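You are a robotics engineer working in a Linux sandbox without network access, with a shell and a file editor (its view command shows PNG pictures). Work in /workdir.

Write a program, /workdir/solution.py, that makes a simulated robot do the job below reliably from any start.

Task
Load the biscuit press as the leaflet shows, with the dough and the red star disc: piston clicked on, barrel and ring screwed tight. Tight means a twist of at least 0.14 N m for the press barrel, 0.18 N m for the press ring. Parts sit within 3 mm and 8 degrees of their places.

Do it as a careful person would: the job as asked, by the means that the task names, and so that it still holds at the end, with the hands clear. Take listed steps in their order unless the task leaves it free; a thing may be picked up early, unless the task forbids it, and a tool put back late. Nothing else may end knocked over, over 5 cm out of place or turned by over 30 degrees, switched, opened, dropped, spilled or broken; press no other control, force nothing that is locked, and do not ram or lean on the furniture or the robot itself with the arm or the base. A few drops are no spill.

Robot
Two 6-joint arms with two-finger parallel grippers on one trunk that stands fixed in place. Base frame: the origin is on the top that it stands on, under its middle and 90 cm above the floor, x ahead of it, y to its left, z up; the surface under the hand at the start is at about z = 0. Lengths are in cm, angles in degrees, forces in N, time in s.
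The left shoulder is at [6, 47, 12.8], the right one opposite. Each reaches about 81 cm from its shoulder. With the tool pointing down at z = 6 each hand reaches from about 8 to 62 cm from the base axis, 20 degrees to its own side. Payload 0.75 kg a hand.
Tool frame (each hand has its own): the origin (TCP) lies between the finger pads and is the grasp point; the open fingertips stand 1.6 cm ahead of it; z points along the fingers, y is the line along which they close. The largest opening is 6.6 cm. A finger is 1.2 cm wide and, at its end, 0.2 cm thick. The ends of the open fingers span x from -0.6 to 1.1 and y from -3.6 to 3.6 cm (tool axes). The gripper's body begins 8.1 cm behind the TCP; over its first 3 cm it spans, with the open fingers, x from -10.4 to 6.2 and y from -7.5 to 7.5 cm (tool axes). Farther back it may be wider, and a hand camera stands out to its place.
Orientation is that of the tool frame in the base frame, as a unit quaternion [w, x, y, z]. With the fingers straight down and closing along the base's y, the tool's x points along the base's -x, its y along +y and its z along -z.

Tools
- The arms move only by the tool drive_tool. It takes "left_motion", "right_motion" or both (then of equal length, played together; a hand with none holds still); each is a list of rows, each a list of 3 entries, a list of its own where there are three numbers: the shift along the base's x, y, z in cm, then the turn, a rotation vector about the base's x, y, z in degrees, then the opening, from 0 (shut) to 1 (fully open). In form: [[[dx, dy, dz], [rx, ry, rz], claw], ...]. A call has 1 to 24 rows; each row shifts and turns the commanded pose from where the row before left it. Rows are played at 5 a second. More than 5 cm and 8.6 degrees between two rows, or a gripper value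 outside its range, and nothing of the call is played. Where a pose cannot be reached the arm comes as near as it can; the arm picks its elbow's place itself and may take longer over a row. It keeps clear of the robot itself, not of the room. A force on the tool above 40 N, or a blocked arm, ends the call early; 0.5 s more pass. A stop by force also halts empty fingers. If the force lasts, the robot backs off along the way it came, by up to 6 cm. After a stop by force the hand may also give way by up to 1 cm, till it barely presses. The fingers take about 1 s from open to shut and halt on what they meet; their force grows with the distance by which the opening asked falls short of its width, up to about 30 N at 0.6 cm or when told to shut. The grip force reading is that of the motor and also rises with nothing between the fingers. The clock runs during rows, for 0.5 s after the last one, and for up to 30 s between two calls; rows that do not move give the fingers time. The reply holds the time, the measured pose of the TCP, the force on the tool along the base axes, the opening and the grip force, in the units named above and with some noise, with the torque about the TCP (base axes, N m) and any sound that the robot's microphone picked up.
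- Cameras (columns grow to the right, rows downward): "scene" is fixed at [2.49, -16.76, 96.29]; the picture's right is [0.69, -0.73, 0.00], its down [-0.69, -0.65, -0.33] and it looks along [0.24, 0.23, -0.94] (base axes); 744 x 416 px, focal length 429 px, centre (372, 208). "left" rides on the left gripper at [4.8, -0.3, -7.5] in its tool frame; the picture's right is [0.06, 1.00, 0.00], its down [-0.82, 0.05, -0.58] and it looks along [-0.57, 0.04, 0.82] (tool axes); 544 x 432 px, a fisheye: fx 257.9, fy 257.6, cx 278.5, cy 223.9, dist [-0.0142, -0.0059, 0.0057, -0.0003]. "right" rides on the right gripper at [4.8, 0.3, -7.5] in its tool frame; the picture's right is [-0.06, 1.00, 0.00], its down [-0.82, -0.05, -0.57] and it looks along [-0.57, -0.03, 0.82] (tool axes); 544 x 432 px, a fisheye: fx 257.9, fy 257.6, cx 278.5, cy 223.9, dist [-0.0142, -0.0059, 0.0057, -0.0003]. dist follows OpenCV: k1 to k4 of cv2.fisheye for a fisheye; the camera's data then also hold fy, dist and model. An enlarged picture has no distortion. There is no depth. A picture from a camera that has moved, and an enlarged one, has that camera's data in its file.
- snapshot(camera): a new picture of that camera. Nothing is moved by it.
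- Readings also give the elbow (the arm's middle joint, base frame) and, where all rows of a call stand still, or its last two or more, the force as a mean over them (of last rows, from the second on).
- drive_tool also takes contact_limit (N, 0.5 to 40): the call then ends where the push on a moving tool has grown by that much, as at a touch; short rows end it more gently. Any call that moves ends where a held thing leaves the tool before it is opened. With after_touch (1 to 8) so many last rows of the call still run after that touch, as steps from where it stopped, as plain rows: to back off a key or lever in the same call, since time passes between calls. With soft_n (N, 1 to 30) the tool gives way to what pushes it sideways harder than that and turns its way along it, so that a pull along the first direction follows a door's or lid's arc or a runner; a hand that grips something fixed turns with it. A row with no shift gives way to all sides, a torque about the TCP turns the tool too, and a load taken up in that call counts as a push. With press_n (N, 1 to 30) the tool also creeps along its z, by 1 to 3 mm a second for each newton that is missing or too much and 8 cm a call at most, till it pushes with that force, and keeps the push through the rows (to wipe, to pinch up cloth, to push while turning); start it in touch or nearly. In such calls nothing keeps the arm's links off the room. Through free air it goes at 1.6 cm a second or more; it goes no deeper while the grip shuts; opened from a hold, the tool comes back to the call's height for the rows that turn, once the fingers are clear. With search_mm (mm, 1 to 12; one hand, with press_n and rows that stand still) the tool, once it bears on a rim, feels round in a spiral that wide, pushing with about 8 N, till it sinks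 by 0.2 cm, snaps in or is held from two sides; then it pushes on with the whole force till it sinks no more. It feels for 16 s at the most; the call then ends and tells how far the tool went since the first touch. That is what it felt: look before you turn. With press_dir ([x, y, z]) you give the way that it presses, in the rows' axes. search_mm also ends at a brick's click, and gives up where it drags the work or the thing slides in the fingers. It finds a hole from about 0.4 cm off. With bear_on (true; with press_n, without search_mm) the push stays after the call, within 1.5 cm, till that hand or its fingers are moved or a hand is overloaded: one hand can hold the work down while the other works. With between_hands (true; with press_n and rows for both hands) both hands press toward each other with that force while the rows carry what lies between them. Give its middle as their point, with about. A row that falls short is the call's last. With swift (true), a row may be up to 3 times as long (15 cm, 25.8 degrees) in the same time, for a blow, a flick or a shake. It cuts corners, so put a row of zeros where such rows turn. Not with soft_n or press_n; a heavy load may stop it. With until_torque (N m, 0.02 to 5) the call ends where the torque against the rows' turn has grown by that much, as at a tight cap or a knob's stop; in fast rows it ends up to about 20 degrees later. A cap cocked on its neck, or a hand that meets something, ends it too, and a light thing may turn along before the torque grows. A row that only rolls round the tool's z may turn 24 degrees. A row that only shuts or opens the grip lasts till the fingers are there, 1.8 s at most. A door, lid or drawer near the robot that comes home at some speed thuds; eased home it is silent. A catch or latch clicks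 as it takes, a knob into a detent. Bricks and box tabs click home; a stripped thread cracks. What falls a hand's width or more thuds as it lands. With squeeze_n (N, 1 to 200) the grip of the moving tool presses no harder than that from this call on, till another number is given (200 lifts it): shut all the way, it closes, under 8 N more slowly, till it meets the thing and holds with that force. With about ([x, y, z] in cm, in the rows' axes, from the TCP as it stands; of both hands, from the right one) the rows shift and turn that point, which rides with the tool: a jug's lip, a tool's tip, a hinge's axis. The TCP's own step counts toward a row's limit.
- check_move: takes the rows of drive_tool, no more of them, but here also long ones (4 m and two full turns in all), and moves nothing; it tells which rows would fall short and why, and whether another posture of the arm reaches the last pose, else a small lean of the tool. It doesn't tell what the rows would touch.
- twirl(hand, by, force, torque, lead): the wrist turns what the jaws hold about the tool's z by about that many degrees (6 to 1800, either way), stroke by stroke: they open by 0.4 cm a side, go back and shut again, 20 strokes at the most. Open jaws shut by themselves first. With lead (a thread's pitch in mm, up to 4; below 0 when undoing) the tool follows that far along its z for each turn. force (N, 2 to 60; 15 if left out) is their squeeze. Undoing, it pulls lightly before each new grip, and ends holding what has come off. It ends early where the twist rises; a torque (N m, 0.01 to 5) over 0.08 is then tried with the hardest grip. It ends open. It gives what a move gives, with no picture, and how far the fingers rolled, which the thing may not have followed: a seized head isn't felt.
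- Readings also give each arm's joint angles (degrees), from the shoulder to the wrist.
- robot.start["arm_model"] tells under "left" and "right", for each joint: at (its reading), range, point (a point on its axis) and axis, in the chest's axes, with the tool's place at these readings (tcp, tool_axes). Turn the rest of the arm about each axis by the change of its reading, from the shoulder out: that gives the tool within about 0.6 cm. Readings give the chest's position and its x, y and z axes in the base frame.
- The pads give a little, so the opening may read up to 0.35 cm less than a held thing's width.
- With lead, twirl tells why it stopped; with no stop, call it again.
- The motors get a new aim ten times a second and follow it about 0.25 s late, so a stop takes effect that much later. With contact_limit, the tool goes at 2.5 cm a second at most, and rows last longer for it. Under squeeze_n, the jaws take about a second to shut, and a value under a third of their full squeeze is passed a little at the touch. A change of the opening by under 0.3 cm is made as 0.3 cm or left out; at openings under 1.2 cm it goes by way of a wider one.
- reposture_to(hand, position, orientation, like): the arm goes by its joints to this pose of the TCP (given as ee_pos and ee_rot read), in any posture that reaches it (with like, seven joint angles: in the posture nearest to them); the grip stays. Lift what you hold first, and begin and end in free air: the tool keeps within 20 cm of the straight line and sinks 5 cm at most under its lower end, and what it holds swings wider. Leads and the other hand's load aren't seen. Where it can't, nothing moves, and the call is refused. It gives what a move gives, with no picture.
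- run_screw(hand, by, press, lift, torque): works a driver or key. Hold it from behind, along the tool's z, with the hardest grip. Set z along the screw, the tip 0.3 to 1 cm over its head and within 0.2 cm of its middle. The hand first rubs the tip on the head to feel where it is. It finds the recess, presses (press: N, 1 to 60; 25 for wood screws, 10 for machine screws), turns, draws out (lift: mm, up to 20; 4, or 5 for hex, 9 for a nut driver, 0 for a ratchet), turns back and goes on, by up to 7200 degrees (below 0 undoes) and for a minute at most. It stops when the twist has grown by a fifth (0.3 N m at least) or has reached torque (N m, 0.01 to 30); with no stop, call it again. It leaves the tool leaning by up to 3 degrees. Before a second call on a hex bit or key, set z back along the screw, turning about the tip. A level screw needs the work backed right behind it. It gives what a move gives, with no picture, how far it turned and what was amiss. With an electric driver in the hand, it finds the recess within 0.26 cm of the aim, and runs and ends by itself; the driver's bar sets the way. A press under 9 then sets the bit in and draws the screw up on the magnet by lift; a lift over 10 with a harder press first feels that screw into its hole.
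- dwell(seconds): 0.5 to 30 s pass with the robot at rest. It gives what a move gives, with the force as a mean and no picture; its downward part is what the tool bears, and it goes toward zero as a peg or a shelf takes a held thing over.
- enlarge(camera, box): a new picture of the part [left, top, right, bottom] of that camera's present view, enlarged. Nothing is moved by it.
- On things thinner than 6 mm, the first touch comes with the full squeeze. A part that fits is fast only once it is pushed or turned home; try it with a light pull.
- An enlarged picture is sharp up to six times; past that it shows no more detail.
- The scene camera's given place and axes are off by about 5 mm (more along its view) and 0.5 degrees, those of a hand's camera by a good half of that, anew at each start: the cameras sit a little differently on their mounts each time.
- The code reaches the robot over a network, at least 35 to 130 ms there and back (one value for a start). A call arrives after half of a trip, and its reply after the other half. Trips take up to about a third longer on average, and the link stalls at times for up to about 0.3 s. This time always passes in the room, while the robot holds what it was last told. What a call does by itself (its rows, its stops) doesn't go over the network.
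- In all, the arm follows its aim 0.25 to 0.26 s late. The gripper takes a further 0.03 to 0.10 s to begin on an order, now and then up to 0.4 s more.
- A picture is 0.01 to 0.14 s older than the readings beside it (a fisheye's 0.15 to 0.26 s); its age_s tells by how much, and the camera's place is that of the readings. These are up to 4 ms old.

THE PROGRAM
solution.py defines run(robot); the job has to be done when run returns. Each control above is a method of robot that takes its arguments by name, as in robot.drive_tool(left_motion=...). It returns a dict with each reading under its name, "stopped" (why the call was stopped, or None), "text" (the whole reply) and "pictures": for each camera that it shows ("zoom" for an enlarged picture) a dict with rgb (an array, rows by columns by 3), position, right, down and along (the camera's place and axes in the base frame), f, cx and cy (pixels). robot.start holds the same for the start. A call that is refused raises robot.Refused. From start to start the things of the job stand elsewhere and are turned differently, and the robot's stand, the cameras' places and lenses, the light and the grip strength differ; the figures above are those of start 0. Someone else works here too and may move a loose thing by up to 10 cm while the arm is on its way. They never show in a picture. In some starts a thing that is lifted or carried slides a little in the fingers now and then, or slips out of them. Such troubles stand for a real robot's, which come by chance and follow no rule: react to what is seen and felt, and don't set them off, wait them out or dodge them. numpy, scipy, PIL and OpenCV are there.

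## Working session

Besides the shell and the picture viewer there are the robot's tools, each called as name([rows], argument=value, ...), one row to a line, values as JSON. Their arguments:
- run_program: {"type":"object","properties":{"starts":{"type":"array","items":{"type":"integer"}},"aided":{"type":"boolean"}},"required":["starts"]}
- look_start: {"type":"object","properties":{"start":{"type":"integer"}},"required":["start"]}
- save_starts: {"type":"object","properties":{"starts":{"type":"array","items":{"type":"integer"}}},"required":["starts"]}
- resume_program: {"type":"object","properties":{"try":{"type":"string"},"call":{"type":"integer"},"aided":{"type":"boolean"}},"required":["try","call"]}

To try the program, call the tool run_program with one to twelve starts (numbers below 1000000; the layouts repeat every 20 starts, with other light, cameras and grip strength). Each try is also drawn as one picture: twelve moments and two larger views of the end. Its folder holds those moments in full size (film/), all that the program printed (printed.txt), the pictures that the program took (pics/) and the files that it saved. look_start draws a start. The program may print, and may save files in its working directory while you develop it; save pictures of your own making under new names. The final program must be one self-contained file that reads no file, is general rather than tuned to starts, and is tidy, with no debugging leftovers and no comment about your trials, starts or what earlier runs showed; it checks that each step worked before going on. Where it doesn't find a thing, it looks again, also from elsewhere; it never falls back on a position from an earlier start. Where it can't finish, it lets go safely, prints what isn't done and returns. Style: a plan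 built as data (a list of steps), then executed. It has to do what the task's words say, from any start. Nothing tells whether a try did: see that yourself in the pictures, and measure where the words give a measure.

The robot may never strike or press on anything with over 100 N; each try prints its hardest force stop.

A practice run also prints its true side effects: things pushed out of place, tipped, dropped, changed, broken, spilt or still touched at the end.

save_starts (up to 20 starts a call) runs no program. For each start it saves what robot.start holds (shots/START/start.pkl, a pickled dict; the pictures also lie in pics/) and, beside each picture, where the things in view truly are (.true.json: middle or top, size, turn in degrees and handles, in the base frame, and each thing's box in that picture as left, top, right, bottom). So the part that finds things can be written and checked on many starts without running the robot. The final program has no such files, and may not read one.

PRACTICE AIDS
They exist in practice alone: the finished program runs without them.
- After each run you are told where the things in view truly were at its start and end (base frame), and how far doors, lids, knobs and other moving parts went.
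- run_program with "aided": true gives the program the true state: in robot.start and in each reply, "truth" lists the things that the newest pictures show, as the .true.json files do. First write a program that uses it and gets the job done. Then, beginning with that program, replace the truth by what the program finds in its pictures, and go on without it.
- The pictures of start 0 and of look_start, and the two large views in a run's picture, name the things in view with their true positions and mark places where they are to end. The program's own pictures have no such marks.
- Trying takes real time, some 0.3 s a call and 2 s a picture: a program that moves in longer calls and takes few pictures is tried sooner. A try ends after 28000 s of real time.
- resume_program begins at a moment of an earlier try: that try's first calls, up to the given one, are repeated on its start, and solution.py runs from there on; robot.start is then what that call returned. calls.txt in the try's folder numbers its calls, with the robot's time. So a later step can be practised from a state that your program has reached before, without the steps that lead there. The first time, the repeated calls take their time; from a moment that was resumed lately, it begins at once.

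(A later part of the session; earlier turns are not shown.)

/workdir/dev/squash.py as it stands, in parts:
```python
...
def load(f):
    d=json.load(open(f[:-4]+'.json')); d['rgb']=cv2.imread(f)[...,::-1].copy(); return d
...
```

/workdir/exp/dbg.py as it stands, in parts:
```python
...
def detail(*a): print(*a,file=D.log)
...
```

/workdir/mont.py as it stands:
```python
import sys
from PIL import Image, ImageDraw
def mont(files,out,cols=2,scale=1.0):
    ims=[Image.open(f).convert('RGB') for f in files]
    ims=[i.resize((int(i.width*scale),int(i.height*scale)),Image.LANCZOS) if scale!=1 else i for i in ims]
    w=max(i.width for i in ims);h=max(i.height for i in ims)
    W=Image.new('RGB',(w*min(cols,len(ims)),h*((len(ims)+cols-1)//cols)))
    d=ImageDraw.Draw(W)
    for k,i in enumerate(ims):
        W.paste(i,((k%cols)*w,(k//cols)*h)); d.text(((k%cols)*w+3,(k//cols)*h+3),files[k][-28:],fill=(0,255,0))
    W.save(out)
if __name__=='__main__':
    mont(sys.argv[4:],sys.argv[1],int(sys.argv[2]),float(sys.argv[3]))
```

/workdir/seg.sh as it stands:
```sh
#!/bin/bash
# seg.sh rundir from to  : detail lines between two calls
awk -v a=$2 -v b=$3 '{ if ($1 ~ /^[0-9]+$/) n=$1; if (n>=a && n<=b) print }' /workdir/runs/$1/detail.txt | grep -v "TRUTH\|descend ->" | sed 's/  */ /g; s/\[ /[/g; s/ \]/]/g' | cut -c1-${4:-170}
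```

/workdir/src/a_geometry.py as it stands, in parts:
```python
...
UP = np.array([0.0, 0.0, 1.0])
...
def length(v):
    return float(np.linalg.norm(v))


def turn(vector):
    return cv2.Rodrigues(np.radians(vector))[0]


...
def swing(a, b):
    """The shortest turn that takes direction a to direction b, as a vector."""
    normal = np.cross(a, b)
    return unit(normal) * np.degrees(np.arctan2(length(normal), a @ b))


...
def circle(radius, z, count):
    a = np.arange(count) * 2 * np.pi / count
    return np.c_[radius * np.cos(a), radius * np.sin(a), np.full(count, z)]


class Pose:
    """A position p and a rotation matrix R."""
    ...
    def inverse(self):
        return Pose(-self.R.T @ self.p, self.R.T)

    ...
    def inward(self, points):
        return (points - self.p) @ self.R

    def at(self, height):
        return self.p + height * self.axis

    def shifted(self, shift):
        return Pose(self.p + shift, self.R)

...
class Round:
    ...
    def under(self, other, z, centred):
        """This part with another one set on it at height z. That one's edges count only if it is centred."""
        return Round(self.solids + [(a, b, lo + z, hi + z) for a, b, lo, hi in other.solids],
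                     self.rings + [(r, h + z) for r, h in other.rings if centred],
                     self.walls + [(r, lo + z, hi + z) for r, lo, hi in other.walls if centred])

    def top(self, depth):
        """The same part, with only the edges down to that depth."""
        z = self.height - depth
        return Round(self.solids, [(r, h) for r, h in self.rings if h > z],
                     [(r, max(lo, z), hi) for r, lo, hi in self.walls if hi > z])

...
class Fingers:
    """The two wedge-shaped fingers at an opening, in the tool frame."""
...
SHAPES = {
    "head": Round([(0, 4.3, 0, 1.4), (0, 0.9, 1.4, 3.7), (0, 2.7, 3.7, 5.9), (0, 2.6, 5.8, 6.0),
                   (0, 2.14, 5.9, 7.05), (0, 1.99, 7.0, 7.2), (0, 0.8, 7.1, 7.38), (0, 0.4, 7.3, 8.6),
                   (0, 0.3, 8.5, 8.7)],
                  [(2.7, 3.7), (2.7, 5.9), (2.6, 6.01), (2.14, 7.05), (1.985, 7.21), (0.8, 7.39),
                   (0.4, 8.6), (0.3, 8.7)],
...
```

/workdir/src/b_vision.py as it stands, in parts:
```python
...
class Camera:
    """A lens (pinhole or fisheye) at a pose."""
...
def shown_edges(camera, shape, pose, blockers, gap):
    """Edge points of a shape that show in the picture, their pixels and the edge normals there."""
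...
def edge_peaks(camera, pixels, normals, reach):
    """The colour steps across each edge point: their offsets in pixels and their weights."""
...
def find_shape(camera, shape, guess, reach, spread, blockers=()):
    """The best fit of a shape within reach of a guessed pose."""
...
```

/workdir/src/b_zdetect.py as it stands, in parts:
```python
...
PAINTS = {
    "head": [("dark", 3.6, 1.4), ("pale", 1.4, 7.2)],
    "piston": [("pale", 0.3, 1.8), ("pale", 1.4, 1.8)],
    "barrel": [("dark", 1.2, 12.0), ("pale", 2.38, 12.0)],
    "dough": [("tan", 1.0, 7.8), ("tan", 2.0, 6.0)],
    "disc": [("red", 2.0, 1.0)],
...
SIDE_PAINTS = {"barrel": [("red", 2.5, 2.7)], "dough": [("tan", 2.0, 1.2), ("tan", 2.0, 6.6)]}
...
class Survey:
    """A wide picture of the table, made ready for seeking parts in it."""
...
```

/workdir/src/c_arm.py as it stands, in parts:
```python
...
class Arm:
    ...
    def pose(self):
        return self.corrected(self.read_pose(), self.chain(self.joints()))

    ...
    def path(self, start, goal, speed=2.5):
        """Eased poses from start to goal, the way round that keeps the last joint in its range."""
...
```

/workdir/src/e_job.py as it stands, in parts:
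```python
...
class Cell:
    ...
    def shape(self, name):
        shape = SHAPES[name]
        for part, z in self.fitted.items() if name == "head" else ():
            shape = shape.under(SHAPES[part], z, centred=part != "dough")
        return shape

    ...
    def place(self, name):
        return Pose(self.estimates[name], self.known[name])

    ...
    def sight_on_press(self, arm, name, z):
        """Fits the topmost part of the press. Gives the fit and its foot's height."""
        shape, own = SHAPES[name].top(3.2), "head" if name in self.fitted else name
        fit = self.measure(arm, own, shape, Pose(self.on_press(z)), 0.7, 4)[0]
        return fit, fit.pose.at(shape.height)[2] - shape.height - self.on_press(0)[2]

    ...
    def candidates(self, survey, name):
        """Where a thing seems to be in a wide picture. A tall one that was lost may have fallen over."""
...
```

View /tmp/a.png

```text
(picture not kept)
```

```bash
cd /workdir
for d in runs/02[89]_* runs/03[014]_*; do echo $d $(awk '/^STEP/{s=$3" "$4} s~/put_on/ && /lower.descend/{f=1;next} f&&/descend ->/{printf "%s:%s ", substr(s,8,4), $3} !/descend/{f=0}' $d/detail.txt); done
```

```text
runs/028_start46
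runs/029_start37 pist:-0.18 pist:0.03 barr:-0.00 barr:0.02 doug:-0.08 doug:-0.16 doug:-0.05 disc:-0.09 disc:0.07 ring:-0.09 ring:0.13
runs/029_start41 pist:-0.02 pist:-0.01 barr:-0.63 barr:0.08 doug:0.03 doug:-0.20 doug:-0.16 disc:-0.07 disc:0.12 ring:-0.10 ring:0.19
runs/029_start49 pist:-0.50 pist:0.02 barr:-0.10 barr:0.08 doug:-0.71 doug:-0.27 doug:-0.14 disc:-0.02 disc:0.23 ring:-0.08 ring:0.20
runs/029_start55 pist:-0.10 pist:0.04
runs/030_start40 doug:0.07 doug:0.09 doug:0.02 disc:-0.10 disc:0.19 ring:0.03 ring:-0.01
runs/031_start60 pist:-0.07 pist:0.02 barr:-0.08 barr:0.06 doug:-0.10 doug:-0.17 doug:-0.13 disc:-0.28 disc:0.24 ring:-0.59 ring:0.48 ring:0.09 ring:0.01
runs/031_start62 pist:0.05 pist:0.07 barr:-0.25 barr:0.10 doug:0.08 doug:-0.08 doug:-0.04 disc:-0.10 disc:0.34 ring:-0.14 ring:-0.02
runs/031_start68 pist:0.05 pist:0.09 barr:-0.75 barr:-0.11 doug:-0.07 doug:-0.07 doug:0.09 disc:0.07 disc:0.21 ring:-0.37 ring:-0.06
runs/031_start70 pist:0.08 pist:0.01 barr:-0.20 barr:0.10 doug:-0.17 doug:-0.18 doug:0.01 disc:-0.03 disc:0.31 ring:-0.20 ring:0.15
runs/031_start71 pist:-0.03 pist:-0.03 barr:-0.16 barr:-0.03 doug:-0.27 doug:-0.03 doug:-0.11 disc:0.00 disc:0.33 ring:-0.26 ring:-0.04
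runs/031_start72 pist:-0.28 pist:1.07 pist:-0.22 pist:0.08 barr:-0.75 barr:0.04 doug:-0.08 doug:-0.51 doug:0.05 disc:0.05 disc:0.28 ring:0.02 ring:0.72 ring:-0.03 ring:-0.05
runs/031_start73 pist:-0.04 pist:0.08 barr:-0.23 barr:-0.03 doug:0.03 doug:-0.66 doug:0.02 disc:-0.01 disc:-0.00 ring:-0.07 ring:0.10
runs/031_start74 pist:-0.21 pist:1.09 pist:-0.09 pist:0.07 barr:0.04 barr:0.01 doug:0.02 doug:-0.06 doug:0.08 disc:-0.27 disc:0.33 ring:0.08 ring:0.06
runs/031_start75 pist:-0.52 pist:0.09 barr:0.03 barr:0.03 doug:-0.06 doug:-0.24 doug:0.10 disc:-0.17 disc:0.10 ring:-0.38 ring:0.01
runs/031_start76 pist:-0.17 pist:-0.04 barr:-0.21 barr:0.07 doug:-0.03 doug:-0.10 doug:-0.11 disc:0.04 disc:0.20 ring:-0.14 ring:-0.01
runs/031_start78 pist:-0.26 pist:0.02 barr:-0.12 barr:0.07 doug:-0.05 doug:-0.07 doug:0.09 disc:0.10 disc:0.16 ring:0.01 ring:0.66 ring:-0.14 ring:0.73 ring:-0.32 ring:0.36
runs/031_start79 pist:-0.02 pist:0.09 barr:0.06 barr:0.08 doug:0.03 doug:-0.00 doug:-0.07 disc:-0.69 disc:0.26 ring:-0.12 ring:0.07
runs/034_start1000 pist:-0.16 pist:-0.05 barr:0.05 barr:-0.08 doug:-0.00 doug:-0.08 doug:0.09 disc:-0.11 disc:0.45 disc:0.03 disc:0.41 disc:0.02 disc:0.63 disc:0.09 disc:0.44 disc:0.02 disc:0.40 disc:0.06 disc:0.42 disc:-0.05 disc:0.33 ring:-0.05 ring:0.09
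runs/034_start1001 pist:-0.40 pist:0.09 barr:-0.46 barr:-0.03 doug:-0.14 doug:0.00 doug:0.33 disc:0.46 disc:1.43 disc:0.52 disc:1.49 disc:0.70 disc:1.67 disc:0.51 disc:1.49 disc:0.54 disc:1.51 disc:0.55 disc:1.52 disc:0.65 disc:1.62 disc:0.33 disc:1.30 disc:0.32 disc:1.29 disc:0.44 disc:1.41 disc:0.50 disc:1.47 disc:0.39 disc:1.36 disc:0.49 disc:1.46 disc:0.49 disc:1.47 disc:0.25 disc:1.22 disc:0.23 disc:1.20 disc:0.17 disc:1.14 disc:0.24 disc:1.21 disc:0.39 disc:1.36 disc:0.38 disc:1.36 disc:0.44 disc:1.42
runs/034_start1005 pist:-0.06 pist:0.05 barr:-0.04 barr:0.02 doug:-0.01 doug:0.01 doug:0.06 disc:-0.08 disc:0.06 ring:0.06 ring:0.13
runs/034_start1007 pist:-0.20 pist:0.07 barr:-0.27 barr:0.03
```

```bash
cd /workdir && ./seg.sh 034_start1007 396 404 200; echo; ./seg.sh 034_start1001 1092 1110 220 | grep -v "go.move\|rise"
```

```text
 396 take.rise r n2 t430 [27.67 -13.86 9.73] lean [-16.61 -24.47] roll 2 N -7.2 T -0.06 w 3.42 g 4 foot [27.94 -13.58 1.52]
 397 take.rise r n1 t431 [27.6 -13.88 10.12] lean [-16.47 -24.89] roll 2 N -7.3 T 0.09 w 3.42 g 4 foot [27.86 -13.54 1.91]
 [49] check_grip mid [27.8 -13.47 7.] moved [0.02 0.1 -0.11] tilt [-0.85 -1.55] match 0.86 seen 0.97
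 399 go.move r n6 t433 [28.32 -13.8 22.24] lean [-17.63 -24.07] roll 4 N -6.9 T -0.08 w 3.42 g 4 foot [28.77 -13.32 13.93]
 400 go.move r n2 t434 [27.73 -13.78 22.73] lean [-16.59 -25.03] roll 1 N -6.3 T 0.06 w 3.42 g 4 foot [28.1 -13.2 14.42]
 401 go.move r n9 t436 [24.98 3.03 31.84] lean [-11.73 -26.85] roll 3 N 1.9 T 0.01 w 3.42 g 4 foot [25.28 3.52 23.52]
 402 go.move r n2 t437 [24.44 2.96 31.6] lean [-10.02 -26.36] roll 1 N 2.2 T 0.02 w 3.42 g 4 foot [24.59 3.3 23.27]
 [50] sight mid [23.83 2.06 8.32] moved [-0.63 -0.79 -0.96] tilt [0.3 1.25] match 0.36 seen 0.51
TROUBLE put_on dough the head is not where it was call 403
 File "solution.py", line 1348, in put_on | self.insert(grip.arm, grip.lean) | ~~~~~~~~~~~^^^^^^^^^^^^^^^^^^^^^
 File "solution.py", line 1226, in insert | self.sight(arm, "head", 1.5) | ~~~~~~~~~~^^^^^^^^^^^^^^^^^^
 File "solution.py", line 950, in sight | raise self.lose(name)

 stance dough -> cost 0.0 yaw 57

 [159] sight mid [15.9 -17.43 2.11] moved [-0.69 0.55 0.14] tilt [-4.19 0.65] match 0.37 seen 1.00
TROUBLE put_on disc the disc is not where it was call 1098
 File "solution.py", line 1424, in recover | self.set_down(arm, self.spots[arm.held]) | ~~~~~~~~~~~~~^^^^^^^^^^^^^^^^^^^^^^^^^^^
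 File "solution.py", line 1549, in wrapped | r=f(self,*a,**k); out(' ',name,*[x for x in a if isinstance(x,str)],'->',show(r)); return r
 File "solution.py", line 1202, in set_down | self.sight(arm, name, 1.0) | ~~~~~~~~~~^^^^^^^^^^^^^^^^
 File "solution.py", line 950, in sight | raise self.lose(name)

STEP 9_4 put_on disc call 1099 t 1034.9
 candidates ('red', 2.0, 1.0) 242 0.1s [([16.0, -17.5, 1.1], [0.0, 0.0, 1.0]), ([16.0, -17.5, 1.1], [0.0, 0.0, 1.0])]
 1103 survey.move r n4 t1040 [20. -17.24 26.82] lean [0.26 0.44] roll -3 N -7.3 T -0.04 w 6.57 g 0
 [160] confirm mid [15.95 -17.61 1.76] moved [-0.03 -0.11 -0.18] tilt [0.21 -0.18] match 0.56 seen 1.00
 find disc: err 0.9 at [15.1, -17.4, 1.5] tilt 19
 best_grip disc -> right yaw 71 lean 10 cost 8.3
 [161] sight mid [16.09 -17.32 1.77] moved [0.13 0.28 -0.] tilt [-6.06 1.56] match 0.43 seen 1.00
TROUBLE put_on disc the disc is not where it was call 1108
 File "solution.py", line 1347, in put_on | self.take(name, grip) | ~~~~~~~~~^^^^^^^^^^^^
 File "solution.py", line 1173, in take | self.sight(arm, name, 1.5) | ~~~~~~~~~~^^^^^^^^^^^^^^^^
 File "solution.py", line 950, in sight | raise self.lose(name)

STEP 9_5 put_on disc call 1109 t 1043.4
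```

```bash
cd /workdir && ls runs/034_start1007/o*sight.jpg | tail -12; grep -n "sight mid\|confirm mid" runs/034_start1007/detail.txt | tail -22 | cut -c1-160; python3 mont.py /tmp/a.png 3 0.75 runs/034_start1007/o050*.jpg runs/034_start1007/o056*.jpg runs/034_start1007/o057*.jpg runs/034_start1001/o{159,160,161}*.jpg
```

```text
runs/034_start1007/o055_sight.jpg
runs/034_start1007/o057_sight.jpg
runs/034_start1007/o062_sight.jpg
runs/034_start1007/o063_sight.jpg
runs/034_start1007/o089_sight.jpg
runs/034_start1007/o090_sight.jpg
runs/034_start1007/o091_sight.jpg
runs/034_start1007/o093_sight.jpg
runs/034_start1007/o095_sight.jpg
runs/034_start1007/o097_sight.jpg
runs/034_start1007/o098_sight.jpg
runs/034_start1007/o100_sight.jpg
472:   [48] sight mid [ 27.86 -13.69   5.5 ] moved [-0.07 -0.02 -0.01] tilt [0.15 0.08] match 0.82 seen 1.00
494:   [50] sight mid [23.83  2.06  8.32] moved [-0.63 -0.79 -0.96] tilt [0.3  1.25] match 0.36 seen 0.51
529:   [52] sight mid [ 27.82 -13.75   5.55] moved [-0.24 -0.15  0.04] tilt [0.03 0.  ] match 0.83 seen 1.00
539:   [53] confirm mid [24.69  3.14  9.24] moved [0.18 0.06 0.11] tilt [-0.13 -0.31] match 0.79 seen 1.00
547:   [54] sight mid [ 27.9  -13.74   5.56] moved [-0.02 -0.02  0.01] tilt [ 0.05 -0.03] match 0.81 seen 1.00
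554:   [55] sight mid [ 27.85 -13.69   5.51] moved [-0.06  0.05 -0.03] tilt [ 0.03 -0.1 ] match 0.83 seen 1.00
574:   [57] sight mid [24.09  2.27  8.12] moved [-0.59 -0.81 -1.17] tilt [0.55 1.29] match 0.34 seen 0.50
623:   [58] confirm mid [24.62  3.12  9.25] moved [ 0.06 -0.11  0.12] tilt [ 0.04 -0.12] match 0.79 seen 1.00
631:   [59] confirm mid [27.02 -6.    2.44] moved [ 0.03 -0.16 -0.02] tilt [13.38 55.29] match 0.49 seen 1.00
632:   [60] confirm mid [27.02 -6.    2.44] moved [ 0.04 -0.19 -0.04] tilt [13.37 55.3 ] match 0.48 seen 1.00
646:   [61] confirm mid [26.95 -5.91  2.47] moved [ 0.14 -0.11  0.07] tilt [11.36 55.75] match 0.56 seen 1.00
658:   [62] sight mid [26.45 -8.44  2.91] moved [0.01 0.   0.13] tilt [-12.73 -54.6 ] match 0.74 seen 1.00
666:   [63] sight mid [26.46 -8.51  2.82] moved [ 0.01 -0.07 -0.09] tilt [-12.67 -54.61] match 0.75 seen 1.00
751:   [89] sight mid [ 27.96 -13.72   5.49] moved [-0.1  -0.12 -0.02] tilt [ 0.11 -0.06] match 0.72 seen 1.00
757:   [90] sight mid [ 28.06 -13.71   5.57] moved [ 0.07 -0.01  0.08] tilt [ 0.01 -0.05] match 0.80 seen 1.00
764:   [91] sight mid [ 27.92 -13.74   5.5 ] moved [-0.09  0.02 -0.02] tilt [ 0.17 -0.01] match 0.83 seen 1.00
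785:   [93] sight mid [24.17  2.21  8.39] moved [-0.45 -0.9  -0.89] tilt [0.6  1.04] match 0.38 seen 0.52
821:   [95] sight mid [ 27.71 -13.8    5.58] moved [-0.35 -0.2   0.08] tilt [ 0.2  -0.01] match 0.82 seen 1.00
831:   [96] confirm mid [24.65  3.17  9.28] moved [ 0.08 -0.09  0.14] tilt [ 0.02 -0.07] match 0.79 seen 1.00
838:   [97] sight mid [ 27.82 -13.78   5.58] moved [ 0.02 -0.03 -0.03] tilt [ 0.05 -0.06] match 0.81 seen 1.00
845:   [98] sight mid [ 27.83 -13.74   5.58] moved [ 0.02  0.03 -0.02] tilt [ 0.05 -0.07] match 0.82 seen 1.00
865:   [100] sight mid [24.32  2.11  8.52] moved [-0.33 -1.05 -0.77] tilt [-0.07  2.1 ] match 0.36 seen 0.52
```

View /tmp/a.png

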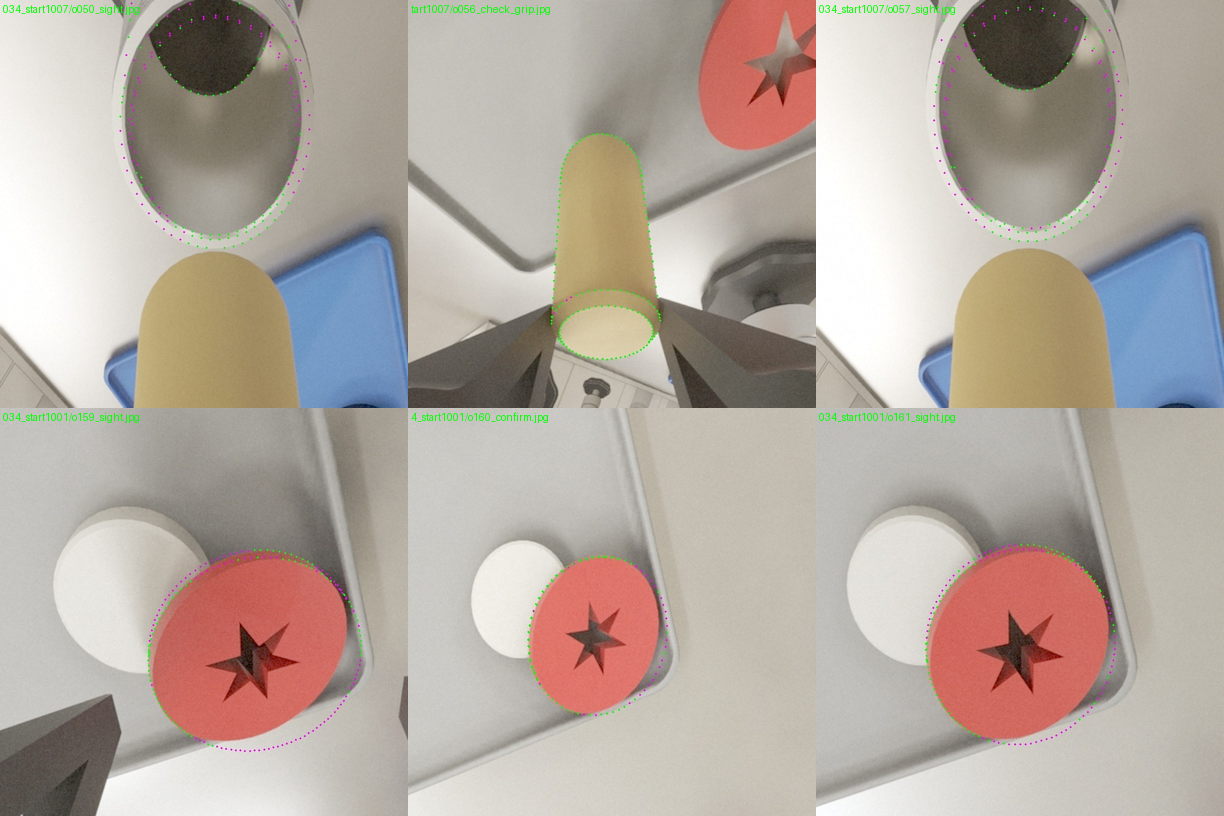

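```bash
cd /workdir && ls dev; cat runs/033_start1005/pics/469_zoom.json; cat > dev/off.py <<'E'
"""offline helpers: load src + pictures"""
import json,glob,sys,pickle,time
from PIL import Image
for f in sorted(glob.glob('/workdir/src/[a-e]_*.py')): exec(open(f).read())
np.set_printoptions(precision=2,suppress=True,linewidth=200)
def pic(path):
    d=json.load(open(path[:-4]+'.json')); d['rgb']=np.array(Image.open(path).convert('RGB')); return d
def overlay(camera,shape,pose,blockers=()):
    im=camera.tones.astype('u1').copy()
    _,px,n,_=shown_edges(camera,shape,pose,blockers,7)
    if len(px):
        o,w=edge_peaks(camera,px,n,4); k=(w*np.exp(-.5*o**2)).max(1)
        for q,kk in zip(px,k): cv2.circle(im,tuple(np.round(q).astype(int)),1,(0,255,0) if kk>.3 else (255,0,255),-1)
    return im
def save(ims,path,cols=3,scale=.75):
    ims=[cv2.resize(i,(int(544*scale),int(544*scale*i.shape[0]/i.shape[1])),interpolation=cv2.INTER_AREA) for i in ims]
    h=max(i.shape[0] for i in ims); ims=[np.pad(i,((0,h-i.shape[0]),(0,0),(0,0))) for i in ims]
    while len(ims)%cols: ims.append(np.zeros_like(ims[0]))
    Image.fromarray(np.vstack([np.hstack(ims[k:k+cols]) for k in range(0,len(ims),cols)])).save(path)
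E
cat > /tmp/t.py <<'E'
exec(open('/workdir/dev/off.py').read())
cam=Camera(pic('/workdir/runs/033_start1005/pics/469_zoom.png'))
press=SHAPES['head'].under(SHAPES['piston'],7.5,True).under(SHAPES['barrel'],6.0,True)
fits=[find_shape(cam,press.top(5.7),Pose([18.3,.4,z]),1.5,[1.5,1.5,.7,3,3,3]) for z in(-1,0,1)]
f=max(fits,key=lambda f:f.match); print(f.pose.p,f.match,f.pose.at(18))
ims=[overlay(cam,press.top(5.7),f.pose)]
rng=np.random.default_rng(0)
sh=SHAPES['dough'].top(3.2)
for k in range(12):
    e=rng.normal(0,.12,3); place=f.pose.shifted(e)
    g=find_shape(cam,sh,Pose(place.at(9.3),place.R),.7,[.7,.7,.35,4,4,4],[(press,place)])
    print(e,'m %.2f seen %.2f'%(g.match,g.seen),'top',f.pose.inward(g.pose.at(7.8)),'tilt %.1f'%length(swing(g.pose.axis,place.axis)))
    if k<5: ims.append(overlay(cam,sh,g.pose,[(press,place)]))
save(ims,'/tmp/a.png')
E
python3 /tmp/t.py
```

```text
basic.py
cal1.py
cal2.pkl
cal2.py
cal3.py
cal4.py
col.py
det.py
fing.py
fit0.py
fr.py
fr2.py
gr.py
kin.py
lay.py
lead.py
matches.py
plan_test.py
plot.py
prof.py
sag.py
squash.py
st.py
sv0.py
util.py
yaws.py
{"position": [15.73, -6.97, 27.48], "right": [-0.965, 0.2613, 0.0228], "down": [0.1461, 0.4633, 0.874], "along": [0.2178, 0.8467, -0.4853], "f": 914.5, "cx": 304.1, "cy": 687.2, "age_s": 0.228}[18.19  1.92  0.43] 0.7153278468795574 [18.01  1.24 18.41]
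[ 0.02 -0.02  0.08] m 0.89 seen 0.53 top [-0.18  0.07 17.07] tilt 0.3
[ 0.01 -0.06  0.04] m 0.90 seen 0.54 top [-0.19  0.07 17.07] tilt 0.2
[ 0.16  0.11 -0.08] m 0.89 seen 0.52 top [-0.18  0.07 17.07] tilt 0.4
[-0.15 -0.07  0.  ] m 0.83 seen 0.71 top [-0.18  0.07 17.06] tilt 0.2
[-0.28 -0.03 -0.15] m 0.80 seen 0.73 top [-0.18  0.07 17.06] tilt 0.2
[-0.09 -0.07 -0.04] m 0.84 seen 0.71 top [-0.18  0.07 17.06] tilt 0.1
[ 0.05  0.13 -0.02] m 0.89 seen 0.53 top [-0.18  0.07 17.07] tilt 0.4
[ 0.16 -0.08  0.04] m 0.89 seen 0.51 top [-0.18  0.07 17.07] tilt 0.2
[ 0.11  0.01 -0.09] m 0.88 seen 0.54 top [-0.18  0.07 17.07] tilt 0.2
[-0.11 -0.05  0.03] m 0.86 seen 0.67 top [-0.18  0.07 17.06] tilt 0.1
[-0.12 -0.03 -0.02] m 0.85 seen 0.68 top [-0.18  0.07 17.06] tilt 0.1
[0.06 0.03 0.04] m 0.89 seen 0.52 top [-0.18  0.07 17.07] tilt 0.3
```

View /tmp/a.png

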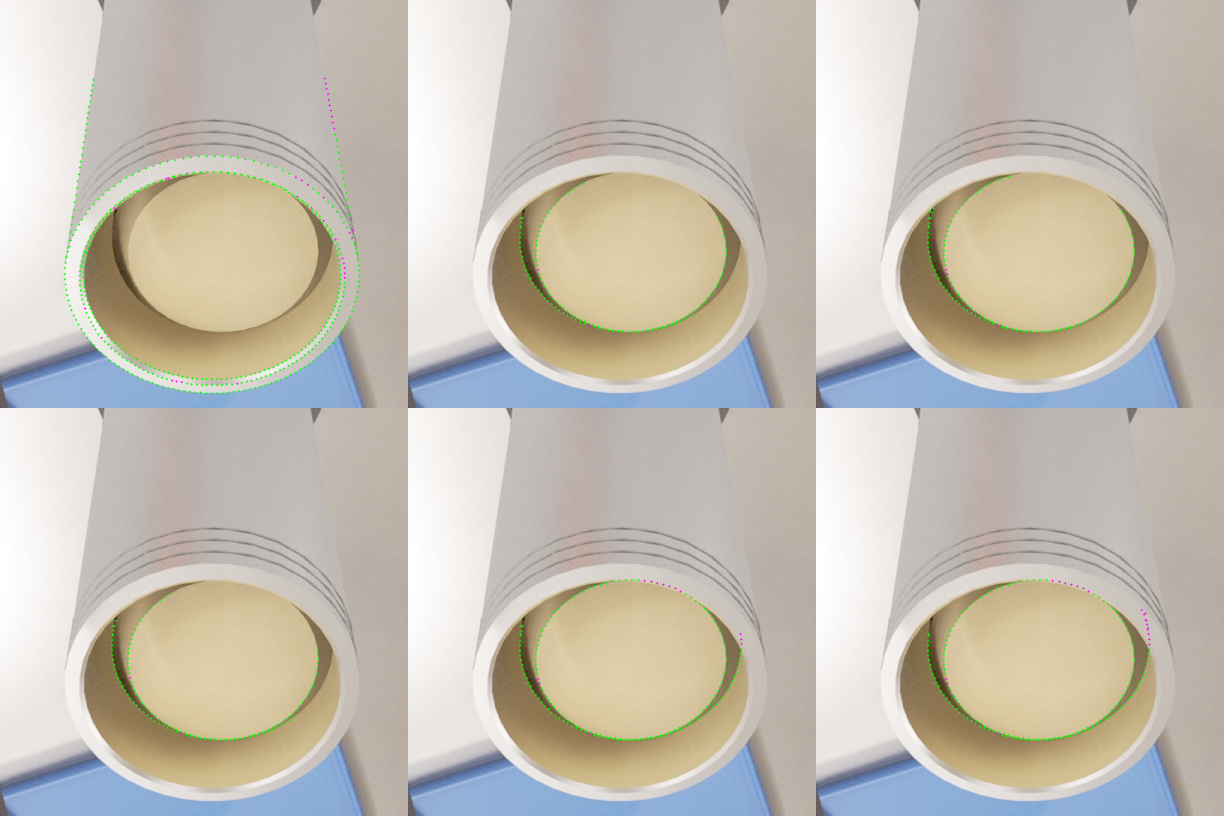

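```bash
cd /workdir && for d in runs/029_* runs/03[014]_*; do echo $d $(awk '/^STEP/{s=$3} s~/put_on/ && /sight_on_press .* ->/{r["piston"]=7.7;r["barrel"]=6.75;r["dough"]=9.3;r["disc"]=17.4;r["ring"]=17.7; printf "%s %+.2f/%.1f  ", substr($2,1,4), $4-r[$2], $8}' $d/detail.txt); done; cat > /tmp/t.py <<'E'
exec(open('/workdir/dev/off.py').read())
P='/workdir/runs/033_start1005/pics/'
cam=Camera(pic(P+'541_right.png'))
S=Survey(cam,[(Fingers(6.6),cam.pose*(Pose([4.8,.3,-7.5],np.linalg.svd(np.eye(3))[0]@np.column_stack([[-.06,1,0],[-.82,-.05,-.57],[-.57,-.03,.82]]))).inverse())])
sh=SHAPES['dough']
found=S.candidates(sh,PAINTS['dough'],[Pose(p+.3*UP) for p in S.in_view])
lying=[Pose(point + (sh.radius + 0.5) * UP - sh.height / 2 * axis, turn(swing(UP, axis))) for point in S.in_view for axis in circle(1, 0, 48)]
found+=S.candidates(sh,SIDE_PAINTS['dough'],lying)
ims=[np.uint8(np.dstack([S.colours['tan']*255]*3)),cam.rgb]
for p,z in found: print(p.p,p.axis,z); ims.append(overlay(cam,sh,p))
save(ims,'/tmp/a.png')
E
python3 /tmp/t.py
```

```text
runs/029_start37 pist +0.22/0.2 barr -0.06/0.1 doug -0.06/0.5 disc +0.12/0.2 ring +0.02/0.1
runs/029_start41 pist +0.10/0.2 barr -0.05/0.2 doug +0.04/0.4 disc -0.03/0.1 ring -0.01/0.3
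runs/029_start49 pist +0.07/0.3 barr -0.04/0.1 doug -0.02/0.2 disc +0.15/0.1 ring -0.02/0.1
runs/029_start55 pist +0.06/0.2
runs/030_start40 doug -0.03/0.1 disc +0.03/3.3 ring -0.02/0.5
runs/031_start60 pist +0.13/0.3 barr +0.08/0.2 doug -0.07/0.1 disc +0.08/3.2 ring +0.01/0.3
runs/031_start62 pist +0.11/0.5 barr +0.10/0.1 doug +0.00/0.2 disc -0.02/4.1 ring +0.01/0.3
runs/031_start68 pist +0.04/0.8 barr -0.01/0.0 doug -0.05/0.1 disc -0.03/2.9 ring -0.03/0.1
runs/031_start70 pist +0.12/0.2 barr +0.02/0.2 doug +0.06/0.2 disc +0.00/3.6 ring +0.18/0.1
runs/031_start71 pist +0.13/0.3 barr +0.15/0.2 doug +0.00/0.1 disc +0.03/0.2 ring -0.01/0.3
runs/031_start72 pist +0.05/0.3 barr -0.07/0.1 doug +0.02/0.1 disc +0.06/4.1 ring -0.01/0.3
runs/031_start73 pist +0.03/0.1 barr +0.00/0.0 doug +0.12/3.6 disc +0.02/0.0 ring +0.02/0.3
runs/031_start74 pist +0.04/1.0 barr -0.04/0.2 doug +0.00/0.6 disc +0.01/0.1 ring -0.04/0.3
runs/031_start75 pist -0.04/0.4 barr -0.03/0.1 doug +0.00/0.1 disc -0.01/0.1 ring -0.05/0.2
runs/031_start76 pist +0.04/0.4 barr +0.13/0.2 doug +0.00/0.1 disc +0.03/0.1 ring +0.04/0.1
runs/031_start78 pist +0.09/0.3 barr -0.05/0.1 doug -0.05/0.1 disc -0.03/0.1 ring -0.11/0.1
runs/031_start79 pist +0.30/0.3 barr -0.06/0.6 doug +0.04/0.5 disc -0.01/0.2 ring +0.10/0.7
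runs/034_start1000 pist +0.25/0.3 barr +0.00/0.2 doug +0.07/0.1 disc -0.04/3.1 ring -0.04/0.4
runs/034_start1001 pist +0.09/0.4 barr -0.05/0.1 doug +0.03/0.3
runs/034_start1005 pist +0.07/0.2 barr +0.14/0.3 doug +0.06/0.6 disc +0.05/0.2 ring +0.04/0.2
runs/034_start1007 pist +0.05/0.4 barr +0.07/0.0
[ 19.11 -21.35   0.41] [-0.02 -0.01  1.  ] 0.3
[26.41 21.66  2.59] [-0.93  0.36 -0.03] 2.5
[18.68 21.46  2.56] [ 0.98  0.21 -0.01] 2.5
```

View /tmp/a.png

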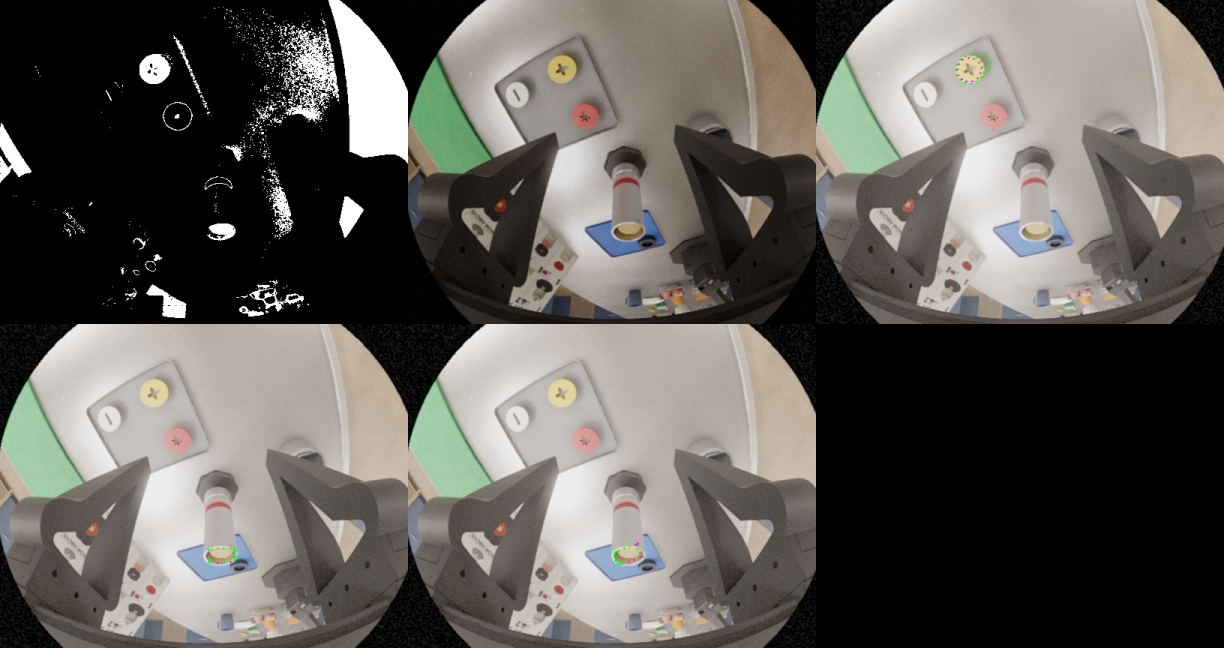

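```bash
cd /workdir && for s in 60 62 68 70 72; do awk '/^STEP/{s=$2} s=="9_0" && /TRUTH  disc/' runs/031_start$s/detail.txt; done; python3 - <<'E'
import re,glob,numpy as np
rows=[]
for d in glob.glob('/workdir/runs/0[23][0-9]_*/detail.txt'):
    if int(d.split('/')[-2][:3])<26: continue
    for l in open(d):
        m=re.search(r'\[(\d+)\] confirm mid \[(.*?)\] moved \[(.*?)\] tilt \[(.*?)\] match (\S+) seen (\S+)',l)
        if m: rows.append((float(m[5]),np.linalg.norm(np.array(m[3].split(),float)),np.array(m[2].split(),float),np.array(m[3].split(),float),d.split('/')[-2],m[1]))
ok=[r for r in rows if r[0]>.5]
print(len(rows),len(ok),np.percentile([r[1] for r in ok],[50,90,99,100]),np.percentile([r[0] for r in ok],[1,5,10,50]))
for r in sorted(ok,key=lambda r:-r[1])[:8]+sorted(rows,key=lambda r:abs(r[0]-.56))[:14]: print('%.2f %.2f'%r[:2],*r[2:])
E
cat > /tmp/t.py <<'E'
exec(open('/workdir/dev/off.py').read())
cam=Camera(pic('/workdir/runs/033_start1005/pics/543_zoom.png')); sh=SHAPES['dough']
g=Pose([19.11,-21.35,.41])
f=find_shape(cam,sh,g,.8,[.8,.8,.4,3,3,3]); print(f.match,f.pose.at(sh.middle)-g.at(sh.middle))
save([overlay(cam,sh,f.pose)]+[np.array(Image.open(glob.glob(f'/workdir/runs/031_start{s}/o*sight_on_press.jpg')[0])) for s in()],'/tmp/a.png')
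E
python3 /tmp/t.py;  python3 mont.py /tmp/b.png 3 0.75 $(for s in 62 72 71; do n=$(awk '/^STEP/{s=$2} s=="9_0" && /\] sight_on_press/{print $1}' runs/031_start$s/detail.txt | tr -d '[]'); printf "runs/031_start$s/o%03d_sight_on_press.jpg " $n; done)
```

```text
   TRUTH  disc [21.4, -5.4, 17.9] yaw -76.0 tilt 0 [17.4, 18.4]
   TRUTH  disc [18.1, -5.2, 17.9] yaw -81.0 tilt 0 [17.4, 18.4]
   TRUTH  disc [24.2, -9.7, 17.9] yaw -74.0 tilt 0 [17.4, 18.4]
   TRUTH  disc [17.7, -0.7, 17.9] yaw -79.0 tilt 0 [17.4, 18.4]
   TRUTH  disc [21.3, -7.4, 17.9] yaw -80.0 tilt 0 [17.4, 18.4]
192 178 [0.39350356 1.50656045 2.9474791  3.50058567] [0.56   0.6485 0.697  0.8   ]
0.80 3.50 [ 28.55 -16.09   7.26] [-0.8   2.9   1.79] 034_start1005 4
0.77 3.42 [ 33.67 -22.51   5.37] [-0.63  2.8   1.86] 031_start76 5
0.80 2.81 [ 28.54 -16.12   7.22] [-0.73  2.25  1.51] 034_start1005 5
0.78 2.74 [ 33.66 -22.5    5.37] [-0.48  2.17  1.61] 031_start76 4
0.79 2.63 [ 36.72 -23.02   5.45] [-0.48  2.11  1.49] 031_start75 7
0.76 2.52 [ 36.89 -22.9    5.39] [-0.53  2.05  1.37] 029_start55 7
0.76 2.46 [ 36.88 -22.85   5.43] [-0.51  1.98  1.37] 029_start55 6
0.79 2.45 [ 36.7  -22.98   5.49] [-0.44  1.93  1.44] 031_start75 6
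0.56 0.19 [26.95 -5.91  2.47] [ 0.14 -0.11  0.07] 034_start1007 61
0.56 0.21 [ 15.95 -17.61   1.76] [-0.03 -0.11 -0.18] 034_start1001 160
0.57 0.29 [33.19 29.85  7.69] [-0.2  -0.21  0.03] 031_start79 4
0.55 0.67 [35.63 17.99  7.55] [ 0.18 -0.42  0.49] 031_start78 3
0.60 0.14 [ 15.96 -17.59   1.83] [-0.07 -0.11 -0.06] 034_start1001 162
0.62 0.18 [37.74 14.9   6.88] [-0.    0.09 -0.16] 029_start55 13
0.50 0.70 [30.51 24.97  6.57] [-0.57  0.14 -0.39] 034_start1005 3
0.63 0.66 [10.35 14.73  0.78] [0.19 0.36 0.52] 031_start71 5
0.49 0.16 [27.02 -6.    2.44] [ 0.03 -0.16 -0.02] 034_start1007 59
0.64 0.43 [37.86 15.17  6.77] [ 0.05  0.22 -0.37] 031_start75 13
0.64 1.47 [30.17 28.36  7.83] [-0.28 -1.29  0.65] 034_start1005 9
0.48 0.20 [27.02 -6.    2.44] [ 0.04 -0.19 -0.04] 034_start1007 60
0.65 1.44 [30.13 28.3   7.87] [-0.29 -1.25  0.65] 034_start1005 8
0.67 0.14 [30.31 -8.51  7.36] [-0.12  0.05 -0.06] 029_start55 53
0.4833879708689957 [ 0.98 -0.64  0.32]
```

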